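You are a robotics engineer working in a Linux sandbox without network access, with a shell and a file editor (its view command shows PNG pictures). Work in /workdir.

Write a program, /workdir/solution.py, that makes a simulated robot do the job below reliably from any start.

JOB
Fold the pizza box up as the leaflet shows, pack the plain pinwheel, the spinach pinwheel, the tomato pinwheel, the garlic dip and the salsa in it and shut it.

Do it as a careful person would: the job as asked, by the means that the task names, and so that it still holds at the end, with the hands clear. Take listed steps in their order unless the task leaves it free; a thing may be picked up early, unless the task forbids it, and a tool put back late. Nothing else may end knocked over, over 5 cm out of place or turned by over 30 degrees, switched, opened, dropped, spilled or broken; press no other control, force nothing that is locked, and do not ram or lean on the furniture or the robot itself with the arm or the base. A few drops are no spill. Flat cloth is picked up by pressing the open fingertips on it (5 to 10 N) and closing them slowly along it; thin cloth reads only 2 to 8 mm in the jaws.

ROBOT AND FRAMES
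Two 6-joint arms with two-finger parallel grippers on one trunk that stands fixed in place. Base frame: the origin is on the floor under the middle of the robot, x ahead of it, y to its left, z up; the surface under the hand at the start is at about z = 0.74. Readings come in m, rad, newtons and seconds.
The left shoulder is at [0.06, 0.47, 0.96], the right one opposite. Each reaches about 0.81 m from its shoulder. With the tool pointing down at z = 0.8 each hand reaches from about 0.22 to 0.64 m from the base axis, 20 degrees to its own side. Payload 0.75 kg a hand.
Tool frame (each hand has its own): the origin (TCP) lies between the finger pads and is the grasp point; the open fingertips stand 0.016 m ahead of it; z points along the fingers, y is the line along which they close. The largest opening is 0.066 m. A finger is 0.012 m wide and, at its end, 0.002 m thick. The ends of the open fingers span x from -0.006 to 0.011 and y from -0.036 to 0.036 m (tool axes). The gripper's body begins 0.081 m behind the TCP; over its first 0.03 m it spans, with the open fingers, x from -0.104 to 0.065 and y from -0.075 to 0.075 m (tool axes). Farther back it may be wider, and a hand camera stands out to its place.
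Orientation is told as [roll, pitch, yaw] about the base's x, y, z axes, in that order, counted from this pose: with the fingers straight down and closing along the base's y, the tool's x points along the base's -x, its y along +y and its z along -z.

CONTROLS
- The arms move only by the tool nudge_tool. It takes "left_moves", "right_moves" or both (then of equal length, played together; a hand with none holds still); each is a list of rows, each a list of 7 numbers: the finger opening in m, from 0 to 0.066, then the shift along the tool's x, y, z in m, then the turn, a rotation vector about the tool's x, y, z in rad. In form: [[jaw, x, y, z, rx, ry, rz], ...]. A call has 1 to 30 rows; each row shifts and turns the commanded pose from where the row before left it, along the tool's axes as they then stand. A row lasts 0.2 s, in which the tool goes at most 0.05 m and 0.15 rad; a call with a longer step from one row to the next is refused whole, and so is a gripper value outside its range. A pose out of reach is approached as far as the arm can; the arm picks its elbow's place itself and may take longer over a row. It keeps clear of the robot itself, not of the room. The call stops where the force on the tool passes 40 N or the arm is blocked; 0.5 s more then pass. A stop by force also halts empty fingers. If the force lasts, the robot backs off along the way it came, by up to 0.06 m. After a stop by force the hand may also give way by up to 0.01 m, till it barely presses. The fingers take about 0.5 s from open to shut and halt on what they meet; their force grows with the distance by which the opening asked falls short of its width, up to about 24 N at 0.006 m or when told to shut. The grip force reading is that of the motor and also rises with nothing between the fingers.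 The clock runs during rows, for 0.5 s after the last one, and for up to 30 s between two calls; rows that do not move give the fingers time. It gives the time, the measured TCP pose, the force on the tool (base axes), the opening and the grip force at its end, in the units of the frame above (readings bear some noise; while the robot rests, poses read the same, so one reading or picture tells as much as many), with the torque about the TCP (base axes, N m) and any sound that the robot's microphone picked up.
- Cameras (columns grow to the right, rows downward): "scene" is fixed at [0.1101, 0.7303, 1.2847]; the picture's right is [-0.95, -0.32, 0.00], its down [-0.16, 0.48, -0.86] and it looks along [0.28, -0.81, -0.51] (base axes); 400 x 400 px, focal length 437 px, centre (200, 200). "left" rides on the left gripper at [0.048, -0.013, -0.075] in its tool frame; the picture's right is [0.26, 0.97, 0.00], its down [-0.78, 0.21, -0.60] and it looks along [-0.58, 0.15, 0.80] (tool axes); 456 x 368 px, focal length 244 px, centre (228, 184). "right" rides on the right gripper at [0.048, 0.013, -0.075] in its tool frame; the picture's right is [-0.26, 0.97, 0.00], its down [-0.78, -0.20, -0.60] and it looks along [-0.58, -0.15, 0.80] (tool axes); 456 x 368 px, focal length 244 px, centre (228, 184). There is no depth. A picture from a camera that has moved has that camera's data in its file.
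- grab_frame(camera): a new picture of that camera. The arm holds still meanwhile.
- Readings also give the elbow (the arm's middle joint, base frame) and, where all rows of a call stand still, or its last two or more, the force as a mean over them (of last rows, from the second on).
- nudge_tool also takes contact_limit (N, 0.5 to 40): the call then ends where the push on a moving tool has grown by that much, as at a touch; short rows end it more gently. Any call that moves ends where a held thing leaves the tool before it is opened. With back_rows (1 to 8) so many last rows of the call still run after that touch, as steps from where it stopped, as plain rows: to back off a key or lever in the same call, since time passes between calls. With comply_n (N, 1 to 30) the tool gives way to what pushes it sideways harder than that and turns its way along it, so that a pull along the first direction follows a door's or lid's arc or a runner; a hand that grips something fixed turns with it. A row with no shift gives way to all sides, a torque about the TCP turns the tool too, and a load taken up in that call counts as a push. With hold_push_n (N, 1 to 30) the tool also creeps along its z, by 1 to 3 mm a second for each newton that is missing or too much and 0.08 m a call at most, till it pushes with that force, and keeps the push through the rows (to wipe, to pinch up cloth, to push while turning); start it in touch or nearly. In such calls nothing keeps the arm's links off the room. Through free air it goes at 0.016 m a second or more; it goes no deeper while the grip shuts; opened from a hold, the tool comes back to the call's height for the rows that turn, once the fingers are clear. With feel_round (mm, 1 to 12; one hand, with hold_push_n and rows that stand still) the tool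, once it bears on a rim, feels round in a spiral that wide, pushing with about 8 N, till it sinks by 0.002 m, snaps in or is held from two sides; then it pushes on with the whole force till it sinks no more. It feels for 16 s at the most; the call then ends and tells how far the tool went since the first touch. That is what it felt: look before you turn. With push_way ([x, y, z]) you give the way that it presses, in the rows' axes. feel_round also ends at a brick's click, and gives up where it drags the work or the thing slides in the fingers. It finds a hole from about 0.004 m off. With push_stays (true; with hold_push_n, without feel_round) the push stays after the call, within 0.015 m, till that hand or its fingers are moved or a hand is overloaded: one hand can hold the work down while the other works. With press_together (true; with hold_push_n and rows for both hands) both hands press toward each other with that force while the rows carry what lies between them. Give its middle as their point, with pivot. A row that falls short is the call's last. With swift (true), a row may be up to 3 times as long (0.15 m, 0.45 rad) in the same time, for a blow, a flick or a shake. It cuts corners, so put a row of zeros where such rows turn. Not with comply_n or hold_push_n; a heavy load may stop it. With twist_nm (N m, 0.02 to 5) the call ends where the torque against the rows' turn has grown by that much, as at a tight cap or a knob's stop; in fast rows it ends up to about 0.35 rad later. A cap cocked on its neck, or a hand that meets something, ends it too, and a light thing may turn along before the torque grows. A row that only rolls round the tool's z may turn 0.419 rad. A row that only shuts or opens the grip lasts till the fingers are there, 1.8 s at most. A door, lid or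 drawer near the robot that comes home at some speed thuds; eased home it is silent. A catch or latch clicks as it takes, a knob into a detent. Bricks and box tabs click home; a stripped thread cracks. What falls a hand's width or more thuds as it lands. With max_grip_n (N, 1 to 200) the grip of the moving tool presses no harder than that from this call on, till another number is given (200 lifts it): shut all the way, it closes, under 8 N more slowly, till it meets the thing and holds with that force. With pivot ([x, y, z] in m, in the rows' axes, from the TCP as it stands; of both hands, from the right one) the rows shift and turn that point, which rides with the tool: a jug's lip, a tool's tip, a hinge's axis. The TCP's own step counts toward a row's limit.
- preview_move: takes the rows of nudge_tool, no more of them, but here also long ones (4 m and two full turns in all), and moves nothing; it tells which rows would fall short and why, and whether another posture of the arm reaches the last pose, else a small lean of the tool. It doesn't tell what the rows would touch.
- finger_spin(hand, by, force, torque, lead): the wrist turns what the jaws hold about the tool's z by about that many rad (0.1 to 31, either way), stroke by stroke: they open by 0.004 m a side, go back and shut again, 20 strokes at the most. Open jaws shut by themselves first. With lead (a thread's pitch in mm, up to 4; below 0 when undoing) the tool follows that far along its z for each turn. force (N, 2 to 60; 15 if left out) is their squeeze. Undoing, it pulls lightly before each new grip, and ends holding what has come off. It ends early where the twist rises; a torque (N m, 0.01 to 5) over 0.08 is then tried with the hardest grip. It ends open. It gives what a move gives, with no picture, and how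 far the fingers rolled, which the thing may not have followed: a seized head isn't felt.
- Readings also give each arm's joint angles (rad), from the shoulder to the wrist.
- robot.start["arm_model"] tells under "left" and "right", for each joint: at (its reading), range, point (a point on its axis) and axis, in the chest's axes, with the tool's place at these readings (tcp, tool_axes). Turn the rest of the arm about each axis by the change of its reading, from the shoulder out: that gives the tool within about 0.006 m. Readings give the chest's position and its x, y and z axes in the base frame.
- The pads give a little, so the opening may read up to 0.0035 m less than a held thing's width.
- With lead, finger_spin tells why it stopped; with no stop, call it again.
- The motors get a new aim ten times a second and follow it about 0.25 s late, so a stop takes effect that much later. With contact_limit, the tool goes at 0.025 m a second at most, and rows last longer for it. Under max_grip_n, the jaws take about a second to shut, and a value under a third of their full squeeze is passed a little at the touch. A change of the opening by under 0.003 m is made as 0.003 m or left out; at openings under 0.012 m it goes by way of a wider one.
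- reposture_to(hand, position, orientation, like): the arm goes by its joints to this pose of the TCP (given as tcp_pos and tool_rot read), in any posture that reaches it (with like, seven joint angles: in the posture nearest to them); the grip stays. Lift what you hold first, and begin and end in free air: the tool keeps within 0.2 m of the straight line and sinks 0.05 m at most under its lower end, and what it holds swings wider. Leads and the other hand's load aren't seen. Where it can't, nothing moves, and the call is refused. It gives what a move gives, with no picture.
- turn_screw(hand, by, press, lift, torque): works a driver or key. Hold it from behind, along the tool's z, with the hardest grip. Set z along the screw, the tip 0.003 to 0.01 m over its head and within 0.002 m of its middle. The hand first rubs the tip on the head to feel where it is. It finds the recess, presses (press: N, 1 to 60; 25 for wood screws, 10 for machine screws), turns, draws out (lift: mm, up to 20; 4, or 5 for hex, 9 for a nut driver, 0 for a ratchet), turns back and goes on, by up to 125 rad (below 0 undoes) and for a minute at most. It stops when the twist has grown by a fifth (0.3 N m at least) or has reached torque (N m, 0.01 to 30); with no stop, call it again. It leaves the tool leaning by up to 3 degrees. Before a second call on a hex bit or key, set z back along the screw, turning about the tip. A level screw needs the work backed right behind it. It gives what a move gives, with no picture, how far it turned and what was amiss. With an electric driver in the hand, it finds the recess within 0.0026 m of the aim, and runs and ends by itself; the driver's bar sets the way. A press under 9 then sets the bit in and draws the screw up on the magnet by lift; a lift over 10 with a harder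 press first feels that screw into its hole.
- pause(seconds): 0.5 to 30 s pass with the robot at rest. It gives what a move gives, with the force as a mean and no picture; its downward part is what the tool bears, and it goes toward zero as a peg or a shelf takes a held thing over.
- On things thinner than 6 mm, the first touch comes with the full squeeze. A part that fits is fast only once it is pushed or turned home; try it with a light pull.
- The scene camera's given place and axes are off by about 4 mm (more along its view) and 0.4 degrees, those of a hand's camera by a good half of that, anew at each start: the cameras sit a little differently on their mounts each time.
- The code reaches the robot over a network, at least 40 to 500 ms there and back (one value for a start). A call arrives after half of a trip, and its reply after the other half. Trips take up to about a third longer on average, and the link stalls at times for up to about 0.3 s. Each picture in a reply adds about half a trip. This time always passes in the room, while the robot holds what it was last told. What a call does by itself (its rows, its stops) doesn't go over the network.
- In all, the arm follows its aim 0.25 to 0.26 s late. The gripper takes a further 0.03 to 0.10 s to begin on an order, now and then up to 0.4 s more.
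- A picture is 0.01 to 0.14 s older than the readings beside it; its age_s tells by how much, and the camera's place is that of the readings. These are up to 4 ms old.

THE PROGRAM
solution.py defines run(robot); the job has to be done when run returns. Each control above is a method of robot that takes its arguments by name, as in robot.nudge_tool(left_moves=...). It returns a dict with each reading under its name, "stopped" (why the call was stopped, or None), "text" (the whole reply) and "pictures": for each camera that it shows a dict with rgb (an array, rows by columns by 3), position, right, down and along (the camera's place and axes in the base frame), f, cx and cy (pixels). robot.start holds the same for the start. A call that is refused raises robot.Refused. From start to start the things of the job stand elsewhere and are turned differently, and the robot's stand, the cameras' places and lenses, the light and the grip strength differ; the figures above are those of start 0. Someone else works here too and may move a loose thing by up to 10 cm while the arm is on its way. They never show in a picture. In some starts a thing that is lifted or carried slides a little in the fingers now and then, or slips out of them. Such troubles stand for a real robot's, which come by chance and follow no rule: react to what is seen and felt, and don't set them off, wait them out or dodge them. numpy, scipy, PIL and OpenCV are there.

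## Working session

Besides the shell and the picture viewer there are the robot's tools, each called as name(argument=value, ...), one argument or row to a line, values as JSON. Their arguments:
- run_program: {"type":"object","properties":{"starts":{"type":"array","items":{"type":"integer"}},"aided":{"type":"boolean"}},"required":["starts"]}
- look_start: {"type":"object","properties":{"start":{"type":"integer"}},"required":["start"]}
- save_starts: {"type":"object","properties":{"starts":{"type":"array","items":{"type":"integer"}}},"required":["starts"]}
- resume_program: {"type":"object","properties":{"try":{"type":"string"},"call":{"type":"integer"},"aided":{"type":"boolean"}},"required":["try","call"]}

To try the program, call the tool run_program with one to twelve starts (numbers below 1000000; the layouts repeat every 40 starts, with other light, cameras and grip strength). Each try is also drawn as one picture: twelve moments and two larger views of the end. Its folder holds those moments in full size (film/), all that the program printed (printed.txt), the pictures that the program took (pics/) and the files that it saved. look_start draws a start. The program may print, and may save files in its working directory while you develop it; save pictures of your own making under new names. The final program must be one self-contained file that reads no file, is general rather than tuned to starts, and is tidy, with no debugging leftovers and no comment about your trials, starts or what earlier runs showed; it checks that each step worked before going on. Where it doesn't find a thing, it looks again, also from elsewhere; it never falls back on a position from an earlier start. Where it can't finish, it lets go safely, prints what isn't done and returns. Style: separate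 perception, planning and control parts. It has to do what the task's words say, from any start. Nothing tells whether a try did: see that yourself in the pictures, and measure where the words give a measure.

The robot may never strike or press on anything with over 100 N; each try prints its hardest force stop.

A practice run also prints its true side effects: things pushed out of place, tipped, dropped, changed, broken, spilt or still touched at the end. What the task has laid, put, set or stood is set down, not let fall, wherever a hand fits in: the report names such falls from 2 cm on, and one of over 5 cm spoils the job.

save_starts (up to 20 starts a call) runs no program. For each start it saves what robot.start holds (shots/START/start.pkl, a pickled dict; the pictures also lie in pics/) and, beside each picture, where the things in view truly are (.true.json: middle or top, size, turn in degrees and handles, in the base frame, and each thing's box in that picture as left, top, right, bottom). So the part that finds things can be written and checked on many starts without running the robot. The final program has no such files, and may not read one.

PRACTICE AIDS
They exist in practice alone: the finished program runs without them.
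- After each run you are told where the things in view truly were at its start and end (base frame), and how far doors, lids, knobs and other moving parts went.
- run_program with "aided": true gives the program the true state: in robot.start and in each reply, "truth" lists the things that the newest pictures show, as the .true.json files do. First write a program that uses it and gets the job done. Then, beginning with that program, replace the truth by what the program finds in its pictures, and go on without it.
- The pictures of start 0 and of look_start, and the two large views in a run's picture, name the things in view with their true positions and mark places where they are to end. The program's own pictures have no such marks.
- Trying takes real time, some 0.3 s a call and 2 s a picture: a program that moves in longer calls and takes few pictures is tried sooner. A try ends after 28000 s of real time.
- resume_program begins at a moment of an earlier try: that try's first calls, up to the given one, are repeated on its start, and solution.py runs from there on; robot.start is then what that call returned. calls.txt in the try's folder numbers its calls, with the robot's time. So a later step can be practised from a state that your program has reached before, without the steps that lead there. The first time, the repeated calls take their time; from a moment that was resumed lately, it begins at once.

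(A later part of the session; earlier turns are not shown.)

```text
truly, at the start (base frame, m): pizza box middle [0.397, -0.186, 0.741], turned -175.0 degrees; plain pinwheel middle [0.617, 0.234, 0.754], turned -77.0 degrees; pizza box inside top [0.397, -0.187, 0.743], turned -175.0 degrees; spinach pinwheel middle [0.534, 0.215, 0.754], turned -7.0 degrees; tomato pinwheel middle [0.451, 0.195, 0.754], turned 63.0 degrees; garlic dip middle [0.597, 0.145, 0.754], turned 103.0 degrees; salsa middle [0.509, 0.125, 0.754], turned 103.0 degrees; pizza box right front ear middle [0.265, -0.069, 0.741], turned to -0.0 degrees (shut 90.0, open 0.0); pizza box front wall middle [0.386, -0.06, 0.741], turned to -0.0 degrees (shut 90.0, open 0.0); pizza box wall top middle [0.384, -0.032, 0.741], turned to -0.0 degrees (shut 90.0, open 0.0); pizza box inner wall middle [0.381, -0.005, 0.741], turned to 0.0 degrees (shut 90.0, open 0.0); pizza box right side middle [0.276, -0.196, 0.741], turned to 0.0 degrees (shut 90.0, open 0.0); black serving tray middle [0.543, 0.175, 0.746], turned 103.0 degrees; pizza box left front ear middle [0.506, -0.048, 0.741], turned to -0.0 degrees (shut 90.0, open 0.0); small orange t-shirt middle [0.472, 0.418, 0.772], its own corners (two of the hem, then the upper outer ends) [[0.551, 0.423, 0.741], [0.479, 0.415, 0.741], [0.422, 0.517, 0.741], [0.527, 0.342, 0.741]], the middle of its top edge [0.388, 0.441, 0.745], 20% lying open; pizza box left side middle [0.517, -0.175, 0.741], turned to 0.0 degrees (shut 90.0, open 0.0)
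truly, at the end (base frame, m): pizza box middle [0.364, -0.078, 0.741], turned -180.0 degrees; plain pinwheel middle [0.403, -0.115, 0.753], turned -103.0 degrees; pizza box inside top [0.364, -0.079, 0.743], turned -180.0 degrees; spinach pinwheel middle [0.32, -0.117, 0.753], turned -44.0 degrees; tomato pinwheel middle [0.361, -0.075, 0.753], turned -42.0 degrees; garlic dip middle [0.399, -0.036, 0.753], turned 77.0 degrees; salsa middle [0.322, -0.03, 0.753], turned 78.0 degrees; small orange t-shirt middle [0.472, 0.418, 0.772], its own corners (two of the hem, then the upper outer ends) [[0.551, 0.423, 0.741], [0.479, 0.415, 0.741], [0.422, 0.517, 0.741], [0.527, 0.342, 0.741]], the middle of its top edge [0.388, 0.441, 0.745], 20% lying open
truly, parts that move: pizza box right front ear turns from 90 (shut) to 0 (open) degrees: -0 at the start, -14.7 to 146.8 on the way, 89.6 at the end; pizza box front wall turns from 90 (shut) to 0 (open) degrees: -0 at the start, -0 to 92.4 on the way, 89.4 at the end; pizza box wall top turns from 90 (shut) to 0 (open) degrees: -0 at the start, -0 to 94.3 on the way, 89.4 at the end; pizza box inner wall turns from 90 (shut) to 0 (open) degrees: 0 at the start, 0 to 109.5 on the way, 89.8 at the end; pizza box right side turns from 90 (shut) to 0 (open) degrees: 0 at the start, -0.1 to 143 on the way, 89.6 at the end; pizza box left front ear turns from 90 (shut) to 0 (open) degrees: -0 at the start, -18.8 to 144.1 on the way, 89.6 at the end; pizza box left side turns from 90 (shut) to 0 (open) degrees: 0 at the start, -0.2 to 144.4 on the way, 89.6 at the end; pizza box right back ear turns from 90 (shut) to 0 (open) degrees: 0 at the start, -17.3 to 139.3 on the way, 89.6 at the end

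start 123: the program ran to its end; ended at 1640 s after 518 calls; force stops 1, the hardest at 40 N; side effects: none; picture: runs/075_start123/film.png
truly, at the start (base frame, m): pizza box middle [0.381, -0.163, 0.741], turned -169.0 degrees; plain pinwheel middle [0.525, 0.194, 0.754], turned -84.0 degrees; pizza box inside top [0.382, -0.165, 0.743], turned -169.0 degrees; spinach pinwheel middle [0.44, 0.184, 0.754], turned -14.0 degrees; tomato pinwheel middle [0.356, 0.175, 0.754], turned 56.0 degrees; garlic dip middle [0.494, 0.108, 0.754], turned 96.0 degrees; salsa middle [0.404, 0.098, 0.754], turned 96.0 degrees; pizza box front wall middle [0.357, -0.039, 0.741], turned to -0.0 degrees (shut 90.0, open 0.0); pizza box right side middle [0.263, -0.186, 0.741], turned to 0.0 degrees (shut 90.0, open 0.0); pizza box wall top middle [0.352, -0.012, 0.741], turned to -0.0 degrees (shut 90.0, open 0.0); pizza box inner wall middle [0.346, 0.015, 0.741], turned to 0.0 degrees (shut 90.0, open 0.0); pizza box left side middle [0.5, -0.139, 0.741], turned to 0.0 degrees (shut 90.0, open 0.0); pizza box left front ear middle [0.475, -0.014, 0.741], turned to -0.0 degrees (shut 90.0, open 0.0); pizza box back wall middle [0.406, -0.287, 0.741], turned to -0.0 degrees (shut 90.0, open 0.0); pizza box right back ear middle [0.287, -0.31, 0.741], turned to 0.0 degrees (shut 90.0, open 0.0); black serving tray middle [0.445, 0.144, 0.746], turned 96.0 degrees
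truly, at the end (base frame, m): pizza box middle [0.372, -0.096, 0.741], turned -176.0 degrees; plain pinwheel middle [0.524, 0.199, 0.754], turned -87.0 degrees; pizza box inside top [0.372, -0.098, 0.743], turned -176.0 degrees; spinach pinwheel middle [0.439, 0.193, 0.754], turned -16.0 degrees; tomato pinwheel middle [0.354, 0.186, 0.754], turned 54.0 degrees; garlic dip middle [0.489, 0.114, 0.754], turned 94.0 degrees; salsa middle [0.4, 0.107, 0.754], turned 94.0 degrees; pizza box wall top middle [0.364, 0.002, 0.791], turned to 84.7 degrees (shut 90.0, open 0.0); pizza box inner wall middle [0.365, -0.002, 0.767], turned to 94.4 degrees (shut 90.0, open 0.0); pizza box front wall middle [0.364, 0.005, 0.766], turned to 89.4 degrees (shut 90.0, open 0.0); pizza box right side middle [0.275, -0.104, 0.766], turned to 89.0 degrees (shut 90.0, open 0.0); pizza box right lid wing middle [0.28, -0.35, 0.777], turned to 1.1 degrees (shut 90.0, open 0.0); pizza box left side middle [0.468, -0.089, 0.766], turned to 89.2 degrees (shut 90.0, open 0.0); pizza box right back ear middle [0.31, -0.203, 0.766], turned to 82.1 degrees (shut 90.0, open 0.0); pizza box lid middle [0.39, -0.339, 0.776], turned to -1.9 degrees (shut 90.0, open 0.0); pizza box left back ear middle [0.449, -0.191, 0.766], turned to 84.9 degrees (shut 90.0, open 0.0)
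truly, parts that move: pizza box front wall turns from 90 (shut) to 0 (open) degrees: -0 at the start, -0 to 92.5 on the way, 89.4 at the end; pizza box right side turns from 90 (shut) to 0 (open) degrees: 0 at the start, -0.1 to 143.5 on the way, 89 at the end; pizza box wall top turns from 90 (shut) to 0 (open) degrees: -0 at the start, -0 to 96.4 on the way, 84.7 at the end; pizza box inner wall turns from 90 (shut) to 0 (open) degrees: 0 at the start, 0 to 109.6 on the way, 94.4 at the end; pizza box left side turns from 90 (shut) to 0 (open) degrees: 0 at the start, -0.1 to 145.5 on the way, 89.2 at the end; pizza box left front ear turns from 90 (shut) to 0 (open) degrees: -0 at the start, -21.9 to 138.3 on the way, 89.6 at the end; pizza box back wall turns from 90 (shut) to 0 (open) degrees: -0 at the start, -2.9 to 72.3 on the way, 15 at the end; pizza box right back ear turns from 90 (shut) to 0 (open) degrees: 0 at the start, -18.6 to 140.4 on the way, 82.1 at the end

start 124: the program ran to its end; ended at 1935 s after 782 calls; force stops 0; side effects: none; picture: runs/075_start124/film.png
truly, at the start (base frame, m): pizza box middle [0.362, -0.012, 0.741], turned -179.0 degrees; plain pinwheel middle [0.312, 0.239, 0.754], turned 93.0 degrees; pizza box inside top [0.362, -0.014, 0.743], turned -179.0 degrees; spinach pinwheel middle [0.397, 0.243, 0.754], turned 163.0 degrees; tomato pinwheel middle [0.482, 0.247, 0.754], turned -127.0 degrees; garlic dip middle [0.348, 0.323, 0.754], turned -87.0 degrees; salsa middle [0.438, 0.327, 0.754], turned -87.0 degrees; pizza box right side middle [0.241, -0.015, 0.741], turned to 0.0 degrees (shut 90.0, open 0.0); pizza box right front ear middle [0.239, 0.113, 0.741], turned to -0.0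 degrees (shut 90.0, open 0.0); pizza box front wall middle [0.36, 0.114, 0.741], turned to -0.0 degrees (shut 90.0, open 0.0); pizza box wall top middle [0.36, 0.142, 0.741], turned to -0.0 degrees (shut 90.0, open 0.0); pizza box inner wall middle [0.359, 0.169, 0.741], turned to 0.0 degrees (shut 90.0, open 0.0); pizza box right back ear middle [0.244, -0.14, 0.741], turned to 0.0 degrees (shut 90.0, open 0.0); pizza box back wall middle [0.365, -0.139, 0.741], turned to -0.0 degrees (shut 90.0, open 0.0); black serving tray middle [0.395, 0.284, 0.746], turned -87.0 degrees; small orange t-shirt middle [0.422, 0.568, 0.772], its own corners (two of the hem, then the upper outer ends) [[0.501, 0.573, 0.741], [0.429, 0.565, 0.741], [0.373, 0.667, 0.741], [0.477, 0.491, 0.741]], the middle of its top edge [0.338, 0.591, 0.745], 20% lying open
truly, at the end (base frame, m): pizza box middle [0.394, -0.104, 0.741], turned 178.0 degrees; plain pinwheel middle [0.428, -0.138, 0.753], turned 150.0 degrees; pizza box inside top [0.394, -0.106, 0.743], turned 178.0 degrees; spinach pinwheel middle [0.352, -0.14, 0.753], turned 153.0 degrees; tomato pinwheel middle [0.391, -0.099, 0.753], turned -138.0 degrees; garlic dip middle [0.432, -0.059, 0.753], turned -118.0 degrees; salsa middle [0.352, -0.058, 0.753], turned 130.0 degrees; small orange t-shirt middle [0.422, 0.568, 0.772], its own corners (two of the hem, then the upper outer ends) [[0.501, 0.573, 0.741], [0.429, 0.565, 0.741], [0.373, 0.667, 0.741], [0.477, 0.491, 0.741]], the middle of its top edge [0.338, 0.591, 0.745], 20% lying open; black serving tray middle [0.395, 0.284, 0.746], turned -87.0 degrees; pizza box right back ear middle [0.322, -0.2, 0.766], turned to 89.6 degrees (shut 90.0, open 0.0)
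truly, parts that move: pizza box right side turns from 90 (shut) to 0 (open) degrees: 0 at the start, -0.1 to 141.8 on the way, 89.5 at the end; pizza box right front ear turns from 90 (shut) to 0 (open) degrees: -0 at the start, -12.2 to 142.9 on the way, 89.6 at the end; pizza box front wall turns from 90 (shut) to 0 (open) degrees: -0 at the start, -0 to 92.9 on the way, 89.4 at the end; pizza box wall top turns from 90 (shut) to 0 (open) degrees: -0 at the start, -0 to 97.4 on the way, 90 at the end; pizza box inner wall turns from 90 (shut) to 0 (open) degrees: 0 at the start, -0.1 to 109.2 on the way, 89.2 at the end; pizza box right back ear turns from 90 (shut) to 0 (open) degrees: 0 at the start, -14.4 to 147.5 on the way, 89.6 at the end; pizza box back wall turns from 90 (shut) to 0 (open) degrees: -0 at the start, -6.4 to 90.7 on the way, 89.6 at the end; pizza box left side turns from 90 (shut) to 0 (open) degrees: 0 at the start, -0.1 to 143.6 on the way, 89.5 at the end

start 126: the program ran to its end; ended at 2125 s after 760 calls; force stops 0; side effects: none; picture: runs/075_start126/film.png
truly, at the start (base frame, m): pizza box middle [0.291, -0.165, 0.741], turned 160.0 degrees; plain pinwheel middle [0.31, 0.107, 0.754], turned 96.0 degrees; pizza box inside top [0.291, -0.166, 0.743], turned 160.0 degrees; spinach pinwheel middle [0.394, 0.115, 0.754], turned 166.0 degrees; tomato pinwheel middle [0.479, 0.124, 0.754], turned -124.0 degrees; garlic dip middle [0.341, 0.192, 0.754], turned -84.0 degrees; salsa middle [0.431, 0.201, 0.754], turned -84.0 degrees; small orange t-shirt middle [0.372, 0.368, 0.772], its own corners (two of the hem, then the upper outer ends) [[0.451, 0.373, 0.741], [0.379, 0.365, 0.741], [0.323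, 0.467, 0.741], [0.427, 0.291, 0.741]], the middle of its top edge [0.288, 0.391, 0.745], 20% lying open; pizza box front wall middle [0.334, -0.046, 0.741], turned to -0.0 degrees (shut 90.0, open 0.0); pizza box wall top middle [0.343, -0.019, 0.741], turned to -0.0 degrees (shut 90.0, open 0.0); pizza box right front ear middle [0.22, -0.004, 0.741], turned to -0.0 degrees (shut 90.0, open 0.0); pizza box inner wall middle [0.352, 0.006, 0.741], turned to -0.0 degrees (shut 90.0, open 0.0); pizza box right side middle [0.177, -0.124, 0.741], turned to 0.0 degrees (shut 90.0, open 0.0); black serving tray middle [0.39, 0.156, 0.746], turned -84.0 degrees; pizza box left front ear middle [0.448, -0.085, 0.741], turned to -0.0 degrees (shut 90.0, open 0.0); pizza box left side middle [0.405, -0.205, 0.741], turned to 0.0 degrees (shut 90.0, open 0.0)
truly, at the end (base frame, m): pizza box middle [0.399, -0.101, 0.741], turned 176.0 degrees; plain pinwheel middle [0.434, -0.139, 0.753], turned 134.0 degrees; pizza box inside top [0.398, -0.102, 0.743], turned 176.0 degrees; spinach pinwheel middle [0.355, -0.141, 0.753], turned -174.0 degrees; tomato pinwheel middle [0.395, -0.095, 0.753], turned -179.0 degrees; garlic dip middle [0.443, -0.061, 0.753], turned 155.0 degrees; salsa middle [0.361, -0.057, 0.753], turned 139.0 degrees; small orange t-shirt middle [0.372, 0.368, 0.772], its own corners (two of the hem, then the upper outer ends) [[0.451, 0.373, 0.741], [0.379, 0.365, 0.741], [0.323, 0.467, 0.741], [0.427, 0.291, 0.741]], the middle of its top edge [0.288, 0.391, 0.745], 20% lying open; pizza box right back ear middle [0.322, -0.194, 0.766], turned to 89.5 degrees (shut 90.0, open 0.0)
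truly, parts that move: pizza box front wall turns from 90 (shut) to 0 (open) degrees: -0 at the start, -0 to 92.3 on the way, 89.4 at the end; pizza box wall top turns from 90 (shut) to 0 (open) degrees: -0 at the start, -0 to 97.4 on the way, 87.8 at the end; pizza box right front ear turns from 90 (shut) to 0 (open) degrees: -0 at the start, -18.6 to 146.2 on the way, 89.6 at the end; pizza box inner wall turns from 90 (shut) to 0 (open) degrees: -0 at the start, -0 to 110 on the way, 91.3 at the end; pizza box right side turns from 90 (shut) to 0 (open) degrees: 0 at the start, -0.1 to 144.3 on the way, 89.6 at the end; pizza box left front ear turns from 90 (shut) to 0 (open) degrees: -0 at the start, -20.1 to 146.7 on the way, 89.6 at the end; pizza box left side turns from 90 (shut) to 0 (open) degrees: 0 at the start, 0 to 144.9 on the way, 89.6 at the end; pizza box back wall turns from 90 (shut) to 0 (open) degrees: -0 at the start, -3 to 90.7 on the way, 88.6 at the end

start 128: the program ran to its end; ended at 1627 s after 633 calls; force stops 0; side effects: none; picture: runs/075_start128/film.png
truly, at the start (base frame, m): pizza box middle [0.406, -0.125, 0.741], turned 177.0 degrees; plain pinwheel middle [0.317, 0.146, 0.754], turned 89.0 degrees; pizza box inside top [0.406, -0.127, 0.743], turned 177.0 degrees; spinach pinwheel middle [0.401, 0.145, 0.754], turned 159.0 degrees; tomato pinwheel middle [0.486, 0.144, 0.754], turned -131.0 degrees; garlic dip middle [0.357, 0.227, 0.754], turned -91.0 degrees; salsa middle [0.447, 0.227, 0.754], turned -91.0 degrees; pizza box right side middle [0.285, -0.118, 0.741], turned to 0.0 degrees (shut 90.0, open 0.0); black serving tray middle [0.402, 0.186, 0.746], turned -91.0 degrees; pizza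 box right front ear middle [0.292, 0.009, 0.741], turned to -0.0 degrees (shut 90.0, open 0.0); pizza box front wall middle [0.413, 0.001, 0.741], turned to -0.0 degrees (shut 90.0, open 0.0); small orange t-shirt middle [0.472, 0.418, 0.772], its own corners (two of the hem, then the upper outer ends) [[0.551, 0.423, 0.741], [0.479, 0.415, 0.741], [0.423, 0.517, 0.741], [0.527, 0.341, 0.741]], the middle of its top edge [0.388, 0.441, 0.745], 20% lying open; pizza box wall top middle [0.415, 0.029, 0.741], turned to -0.0 degrees (shut 90.0, open 0.0); pizza box right back ear middle [0.278, -0.244, 0.741], turned to 0.0 degrees (shut 90.0, open 0.0); pizza box back wall middle [0.398, -0.251, 0.741], turned to -0.0 degrees (shut 90.0, open 0.0); pizza box inner wall middle [0.416, 0.056, 0.741], turned to 0.0 degrees (shut 90.0, open 0.0)
truly, at the end (base frame, m): pizza box middle [0.381, -0.091, 0.741], turned -177.0 degrees; plain pinwheel middle [0.423, -0.123, 0.753], turned 157.0 degrees; pizza box inside top [0.381, -0.092, 0.743], turned -177.0 degrees; spinach pinwheel middle [0.344, -0.13, 0.753], turned 137.0 degrees; tomato pinwheel middle [0.378, -0.086, 0.753], turned -154.0 degrees; garlic dip middle [0.416, -0.041, 0.753], turned -108.0 degrees; salsa middle [0.34, -0.045, 0.753], turned 139.0 degrees; small orange t-shirt middle [0.472, 0.418, 0.772], its own corners (two of the hem, then the upper outer ends) [[0.551, 0.423, 0.741], [0.479, 0.415, 0.741], [0.423, 0.517, 0.741], [0.527, 0.341, 0.741]], the middle of its top edge [0.388, 0.441, 0.745], 20% lying open
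truly, parts that move: pizza box right side turns from 90 (shut) to 0 (open) degrees: 0 at the start, 0 to 143.2 on the way, 89.5 at the end; pizza box right front ear turns from 90 (shut) to 0 (open) degrees: -0 at the start, -15 to 146.1 on the way, 89.6 at the end; pizza box front wall turns from 90 (shut) to 0 (open) degrees: -0 at the start, -0 to 92.5 on the way, 89.4 at the end; pizza box wall top turns from 90 (shut) to 0 (open) degrees: -0 at the start, -0 to 97.4 on the way, 89.4 at the end; pizza box right back ear turns from 90 (shut) to 0 (open) degrees: 0 at the start, -17.7 to 146.7 on the way, 89.6 at the end; pizza box back wall turns from 90 (shut) to 0 (open) degrees: -0 at the start, -10 to 90.5 on the way, 88.3 at the end; pizza box inner wall turns from 90 (shut) to 0 (open) degrees: 0 at the start, 0 to 109.8 on the way, 89.8 at the end; pizza box left side turns from 90 (shut) to 0 (open) degrees: 0 at the start, 0 to 144.1 on the way, 89.5 at the end

start 130: the program ran to its end; ended at 2161 s after 778 calls; force stops 2, the hardest at 40 N; side effects: none; picture: runs/075_start130/film.png
truly, at the start (base frame, m): pizza box middle [0.335, -0.123, 0.741], turned -169.0 degrees; plain pinwheel middle [0.617, 0.255, 0.754], turned -80.0 degrees; pizza box inside top [0.335, -0.124, 0.743], turned -169.0 degrees; spinach pinwheel middle [0.533, 0.24, 0.754], turned -10.0 degrees; tomato pinwheel middle [0.449, 0.226, 0.754], turned 60.0 degrees; garlic dip middle [0.591, 0.167, 0.754], turned 100.0 degrees; salsa middle [0.503, 0.152, 0.754], turned 100.0 degrees; pizza box front wall middle [0.31, 0.001, 0.741], turned to -0.0 degrees (shut 90.0, open 0.0); pizza box wall top middle [0.304, 0.028, 0.741], turned to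 -0.0 degrees (shut 90.0, open 0.0); pizza box left front ear middle [0.428, 0.026, 0.741], turned to -0.0 degrees (shut 90.0, open 0.0); pizza box inner wall middle [0.299, 0.055, 0.741], turned to 0.0 degrees (shut 90.0, open 0.0); pizza box left side middle [0.454, -0.099, 0.741], turned to 0.0 degrees (shut 90.0, open 0.0); small orange t-shirt middle [0.422, 0.468, 0.772], its own corners (two of the hem, then the upper outer ends) [[0.501, 0.473, 0.741], [0.429, 0.465, 0.741], [0.373, 0.567, 0.741], [0.477, 0.391, 0.741]], the middle of its top edge [0.338, 0.491, 0.745], 20% lying open; pizza box right side middle [0.216, -0.147, 0.741], turned to 0.0 degrees (shut 90.0, open 0.0); black serving tray middle [0.54, 0.2, 0.746], turned 100.0 degrees; pizza box back wall middle [0.36, -0.246, 0.741], turned to -0.0 degrees (shut 90.0, open 0.0)
truly, at the end (base frame, m): pizza box middle [0.368, -0.099, 0.741], turned -176.0 degrees; plain pinwheel middle [0.407, -0.13, 0.753], turned -71.0 degrees; pizza box inside top [0.369, -0.1, 0.743], turned -176.0 degrees; spinach pinwheel middle [0.328, -0.134, 0.753], turned -53.0 degrees; tomato pinwheel middle [0.363, -0.092, 0.753], turned 5.0 degrees; garlic dip middle [0.399, -0.051, 0.753], turned 71.0 degrees; salsa middle [0.322, -0.054, 0.753], turned 71.0 degrees; small orange t-shirt middle [0.422, 0.468, 0.772], its own corners (two of the hem, then the upper outer ends) [[0.501, 0.473, 0.741], [0.429, 0.465, 0.741], [0.373, 0.567, 0.741], [0.477, 0.391, 0.741]], the middle of its top edge [0.338, 0.491, 0.745], 20% lying open; pizza box right back ear middle [0.307, -0.202, 0.766], turned to 89.5 degrees (shut 90.0, open 0.0)
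truly, parts that move: pizza box front wall turns from 90 (shut) to 0 (open) degrees: -0 at the start, -0 to 92.7 on the way, 89.4 at the end; pizza box wall top turns from 90 (shut) to 0 (open) degrees: -0 at the start, -0 to 94.2 on the way, 90.5 at the end; pizza box left front ear turns from 90 (shut) to 0 (open) degrees: -0 at the start, -18.4 to 144.7 on the way, 89.6 at the end; pizza box inner wall turns from 90 (shut) to 0 (open) degrees: 0 at the start, 0 to 108.8 on the way, 88.6 at the end; pizza box left side turns from 90 (shut) to 0 (open) degrees: 0 at the start, -0.1 to 144.2 on the way, 89.6 at the end; pizza box right side turns from 90 (shut) to 0 (open) degrees: 0 at the start, -0.1 to 143.1 on the way, 89.6 at the end; pizza box back wall turns from 90 (shut) to 0 (open) degrees: -0 at the start, -2.9 to 90.5 on the way, 88.6 at the end; pizza box left back ear turns from 90 (shut) to 0 (open) degrees: 0 at the start, -20.1 to 147.7 on the way, 89.5 at the end

start 131: the program ran to its end; ended at 1721 s after 641 calls; force stops 0; side effects: none; picture: runs/075_start131/film.png
truly, at the start (base frame, m): pizza box middle [0.368, -0.121, 0.741], turned -179.0 degrees; plain pinwheel middle [0.279, 0.132, 0.754], turned 92.0 degrees; pizza box inside top [0.368, -0.123, 0.743], turned -179.0 degrees; spinach pinwheel middle [0.364, 0.135, 0.754], turned 162.0 degrees; tomato pinwheel middle [0.449, 0.138, 0.754], turned -128.0 degrees; garlic dip middle [0.316, 0.216, 0.754], turned -88.0 degrees; salsa middle [0.406, 0.219, 0.754], turned -88.0 degrees; pizza box front wall middle [0.365, 0.005, 0.741], turned to -0.0 degrees (shut 90.0, open 0.0); pizza box right side middle [0.247, -0.124, 0.741], turned to 0.0 degrees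 (shut 90.0, open 0.0); pizza box wall top middle [0.364, 0.033, 0.741], turned to -0.0 degrees (shut 90.0, open 0.0); black serving tray middle [0.362, 0.176, 0.746], turned -88.0 degrees; small orange t-shirt middle [0.372, 0.468, 0.772], its own corners (two of the hem, then the upper outer ends) [[0.451, 0.473, 0.741], [0.379, 0.465, 0.741], [0.323, 0.567, 0.741], [0.427, 0.391, 0.741]], the middle of its top edge [0.288, 0.491, 0.745], 20% lying open; pizza box inner wall middle [0.363, 0.06, 0.741], turned to 0.0 degrees (shut 90.0, open 0.0); pizza box left side middle [0.489, -0.118, 0.741], turned to 0.0 degrees (shut 90.0, open 0.0); pizza box back wall middle [0.371, -0.248, 0.741], turned to -0.0 degrees (shut 90.0, open 0.0); pizza box left front ear middle [0.486, 0.009, 0.741], turned to -0.0 degrees (shut 90.0, open 0.0)
truly, at the end (base frame, m): pizza box middle [0.375, -0.099, 0.741], turned -178.0 degrees; plain pinwheel middle [0.417, -0.131, 0.753], turned 139.0 degrees; pizza box inside top [0.375, -0.101, 0.743], turned -178.0 degrees; spinach pinwheel middle [0.336, -0.138, 0.753], turned 142.0 degrees; tomato pinwheel middle [0.371, -0.095, 0.753], turned -150.0 degrees; garlic dip middle [0.411, -0.054, 0.753], turned -76.0 degrees; salsa middle [0.331, -0.053, 0.753], turned -116.0 degrees; small orange t-shirt middle [0.372, 0.468, 0.772], its own corners (two of the hem, then the upper outer ends) [[0.451, 0.473, 0.741], [0.379, 0.465, 0.741], [0.323, 0.567, 0.741], [0.427, 0.391, 0.741]], the middle of its top edge [0.288, 0.491, 0.745], 20% lying open
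truly, parts that move: pizza box front wall turns from 90 (shut) to 0 (open) degrees: -0 at the start, -0 to 93 on the way, 89.4 at the end; pizza box right side turns from 90 (shut) to 0 (open) degrees: 0 at the start, -0.1 to 142.4 on the way, 89.5 at the end; pizza box wall top turns from 90 (shut) to 0 (open) degrees: -0 at the start, -0 to 97.4 on the way, 89.8 at the end; pizza box inner wall turns from 90 (shut) to 0 (open) degrees: 0 at the start, 0 to 107.3 on the way, 89.4 at the end; pizza box left side turns from 90 (shut) to 0 (open) degrees: 0 at the start, -0.1 to 144.2 on the way, 89.5 at the end; pizza box back wall turns from 90 (shut) to 0 (open) degrees: -0 at the start, -10.1 to 90.5 on the way, 88.1 at the end; pizza box left front ear turns from 90 (shut) to 0 (open) degrees: -0 at the start, -18.4 to 145.5 on the way, 89.6 at the end; pizza box right back ear turns from 90 (shut) to 0 (open) degrees: 0 at the start, -16 to 143.3 on the way, 89.5 at the end

start 134: the program ran to its end; ended at 2601 s after 963 calls; force stops 0; side effects: tomato pinwheel was dropped, not set down; tomato pinwheel was let fall 6 cm into its place; picture: runs/075_start134/film.png
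truly, at the start (base frame, m): pizza box middle [0.361, -0.16, 0.741], turned -178.0 degrees; plain pinwheel middle [0.515, 0.246, 0.754], turned -70.0 degrees; pizza box inside top [0.361, -0.161, 0.743], turned -178.0 degrees; spinach pinwheel middle [0.435, 0.218, 0.754], turned 0.0 degrees; tomato pinwheel middle [0.355, 0.189, 0.754], turned 70.0 degrees; garlic dip middle [0.505, 0.156, 0.754], turned 110.0 degrees; salsa middle [0.421, 0.125, 0.754], turned 110.0 degrees; pizza box front wall middle [0.356, -0.033, 0.741], turned to -0.0 degrees (shut 90.0, open 0.0); pizza box wall top middle [0.355, -0.006, 0.741], turned to -0.0 degrees (shut 90.0, open 0.0); small orange t-shirt middle [0.372, 0.418, 0.772], its own corners (two of the hem, then the upper outer ends) [[0.451, 0.423, 0.741], [0.379, 0.415, 0.741], [0.323, 0.517, 0.741], [0.427, 0.341, 0.741]], the middle of its top edge [0.288, 0.441, 0.745], 20% lying open; pizza box inner wall middle [0.354, 0.022, 0.741], turned to 0.0 degrees (shut 90.0, open 0.0); pizza box right front ear middle [0.235, -0.037, 0.741], turned to -0.0 degrees (shut 90.0, open 0.0); black serving tray middle [0.449, 0.179, 0.746], turned 110.0 degrees; pizza box right side middle [0.24, -0.164, 0.741], turned to 0.0 degrees (shut 90.0, open 0.0); pizza box left front ear middle [0.477, -0.028, 0.741], turned to -0.0 degrees (shut 90.0, open 0.0); pizza box left side middle [0.482, -0.155, 0.741], turned to 0.0 degrees (shut 90.0, open 0.0)
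truly, at the end (base frame, m): pizza box middle [0.381, -0.083, 0.741], turned 175.0 degrees; plain pinwheel middle [0.335, -0.122, 0.753], turned -149.0 degrees; pizza box inside top [0.381, -0.085, 0.743], turned 175.0 degrees; spinach pinwheel middle [0.377, -0.078, 0.753], turned -4.0 degrees; tomato pinwheel middle [0.443, 0.064, 0.765], turned 61.0 degrees; garlic dip middle [0.504, 0.157, 0.754], turned 109.0 degrees; salsa middle [0.42, 0.126, 0.754], turned 109.0 degrees; pizza box wall top middle [0.39, 0.015, 0.79], turned to 93.4 degrees (shut 90.0, open 0.0); pizza box lid flap middle [0.357, -0.337, 0.931], turned to 82.9 degrees (shut 90.0, open 0.0); pizza box front wall middle [0.391, 0.018, 0.766], turned to 89.4 degrees (shut 90.0, open 0.0); pizza box right side middle [0.285, -0.074, 0.766], turned to 89.7 degrees (shut 90.0, open 0.0); pizza box right back ear middle [0.303, -0.177, 0.766], turned to 85.7 degrees (shut 90.0, open 0.0); pizza box left side middle [0.477, -0.092, 0.766], turned to 89.7 degrees (shut 90.0, open 0.0); black serving tray middle [0.448, 0.181, 0.746], turned 109.0 degrees; pizza box right lid wing middle [0.27, -0.266, 0.86], turned to 85.0 degrees (shut 90.0, open 0.0); pizza box lid middle [0.362, -0.286, 0.844], turned to 8.7 degrees (shut 90.0, open 0.0)
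truly, parts that move: pizza box front wall turns from 90 (shut) to 0 (open) degrees: -0 at the start, -0 to 92.1 on the way, 89.4 at the end; pizza box wall top turns from 90 (shut) to 0 (open) degrees: -0 at the start, -0 to 97.1 on the way, 93.4 at the end; pizza box inner wall turns from 90 (shut) to 0 (open) degrees: 0 at the start, 0 to 102.4 on the way, 85.8 at the end; pizza box right front ear turns from 90 (shut) to 0 (open) degrees: -0 at the start, -17.5 to 145.5 on the way, 89.6 at the end; pizza box right side turns from 90 (shut) to 0 (open) degrees: 0 at the start, -0.1 to 143.9 on the way, 89.7 at the end; pizza box left front ear turns from 90 (shut) to 0 (open) degrees: -0 at the start, -21.2 to 148.1 on the way, 89.6 at the end; pizza box left side turns from 90 (shut) to 0 (open) degrees: 0 at the start, -0.1 to 145.3 on the way, 89.7 at the end; pizza box back wall turns from 90 (shut) to 0 (open) degrees: -0 at the start, -3 to 90.5 on the way, 39.4 at the end

start 139: the program ran to its end; ended at 1856 s after 667 calls; force stops 0; side effects: none; picture: runs/075_start139/film.png
truly, at the start (base frame, m): pizza box middle [0.352, -0.148, 0.741], turned 169.0 degrees; plain pinwheel middle [0.298, 0.127, 0.754], turned 83.0 degrees; pizza box inside top [0.352, -0.15, 0.743], turned 169.0 degrees; spinach pinwheel middle [0.383, 0.116, 0.754], turned 153.0 degrees; tomato pinwheel middle [0.467, 0.105, 0.754], turned -137.0 degrees; garlic dip middle [0.349, 0.203, 0.754], turned -97.0 degrees; salsa middle [0.438, 0.192, 0.754], turned -97.0 degrees; small orange t-shirt middle [0.422, 0.418, 0.772], its own corners (two of the hem, then the upper outer ends) [[0.501, 0.423, 0.741], [0.429, 0.415, 0.741], [0.373, 0.517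, 0.741], [0.477, 0.341, 0.741]], the middle of its top edge [0.338, 0.441, 0.745], 20% lying open; black serving tray middle [0.388, 0.157, 0.746], turned -97.0 degrees; pizza box front wall middle [0.377, -0.024, 0.741], turned to -0.0 degrees (shut 90.0, open 0.0); pizza box right side middle [0.233, -0.124, 0.741], turned to 0.0 degrees (shut 90.0, open 0.0); pizza box wall top middle [0.382, 0.003, 0.741], turned to -0.0 degrees (shut 90.0, open 0.0); pizza box right front ear middle [0.259, 0.001, 0.741], turned to -0.0 degrees (shut 90.0, open 0.0); pizza box left side middle [0.471, -0.172, 0.741], turned to 0.0 degrees (shut 90.0, open 0.0); pizza box inner wall middle [0.388, 0.03, 0.741], turned to 0.0 degrees (shut 90.0, open 0.0); pizza box back wall middle [0.327, -0.272, 0.741], turned to -0.0 degrees (shut 90.0, open 0.0)
truly, at the end (base frame, m): pizza box middle [0.383, -0.111, 0.741], turned -173.0 degrees; plain pinwheel middle [0.425, -0.139, 0.753], turned 153.0 degrees; pizza box inside top [0.383, -0.113, 0.743], turned -173.0 degrees; spinach pinwheel middle [0.347, -0.155, 0.753], turned 133.0 degrees; tomato pinwheel middle [0.377, -0.107, 0.753], turned -159.0 degrees; garlic dip middle [0.414, -0.063, 0.753], turned -113.0 degrees; salsa middle [0.336, -0.07, 0.753], turned -125.0 degrees; pizza box right back ear middle [0.326, -0.217, 0.766], turned to 89.5 degrees (shut 90.0, open 0.0)
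truly, parts that move: pizza box front wall turns from 90 (shut) to 0 (open) degrees: -0 at the start, -0 to 92.5 on the way, 89.4 at the end; pizza box right side turns from 90 (shut) to 0 (open) degrees: 0 at the start, -0.1 to 143.7 on the way, 89.6 at the end; pizza box wall top turns from 90 (shut) to 0 (open) degrees: -0 at the start, -0 to 96.4 on the way, 91.7 at the end; pizza box right front ear turns from 90 (shut) to 0 (open) degrees: -0 at the start, -17.1 to 144.5 on the way, 89.7 at the end; pizza box left side turns from 90 (shut) to 0 (open) degrees: 0 at the start, 0 to 144.5 on the way, 89.6 at the end; pizza box inner wall turns from 90 (shut) to 0 (open) degrees: 0 at the start, 0 to 108.8 on the way, 87.5 at the end; pizza box back wall turns from 90 (shut) to 0 (open) degrees: -0 at the start, -3.8 to 90.5 on the way, 87.5 at the end; pizza box left front ear turns from 90 (shut) to 0 (open) degrees: -0 at the start, -19.1 to 142.4 on the way, 89.6 at the end
```

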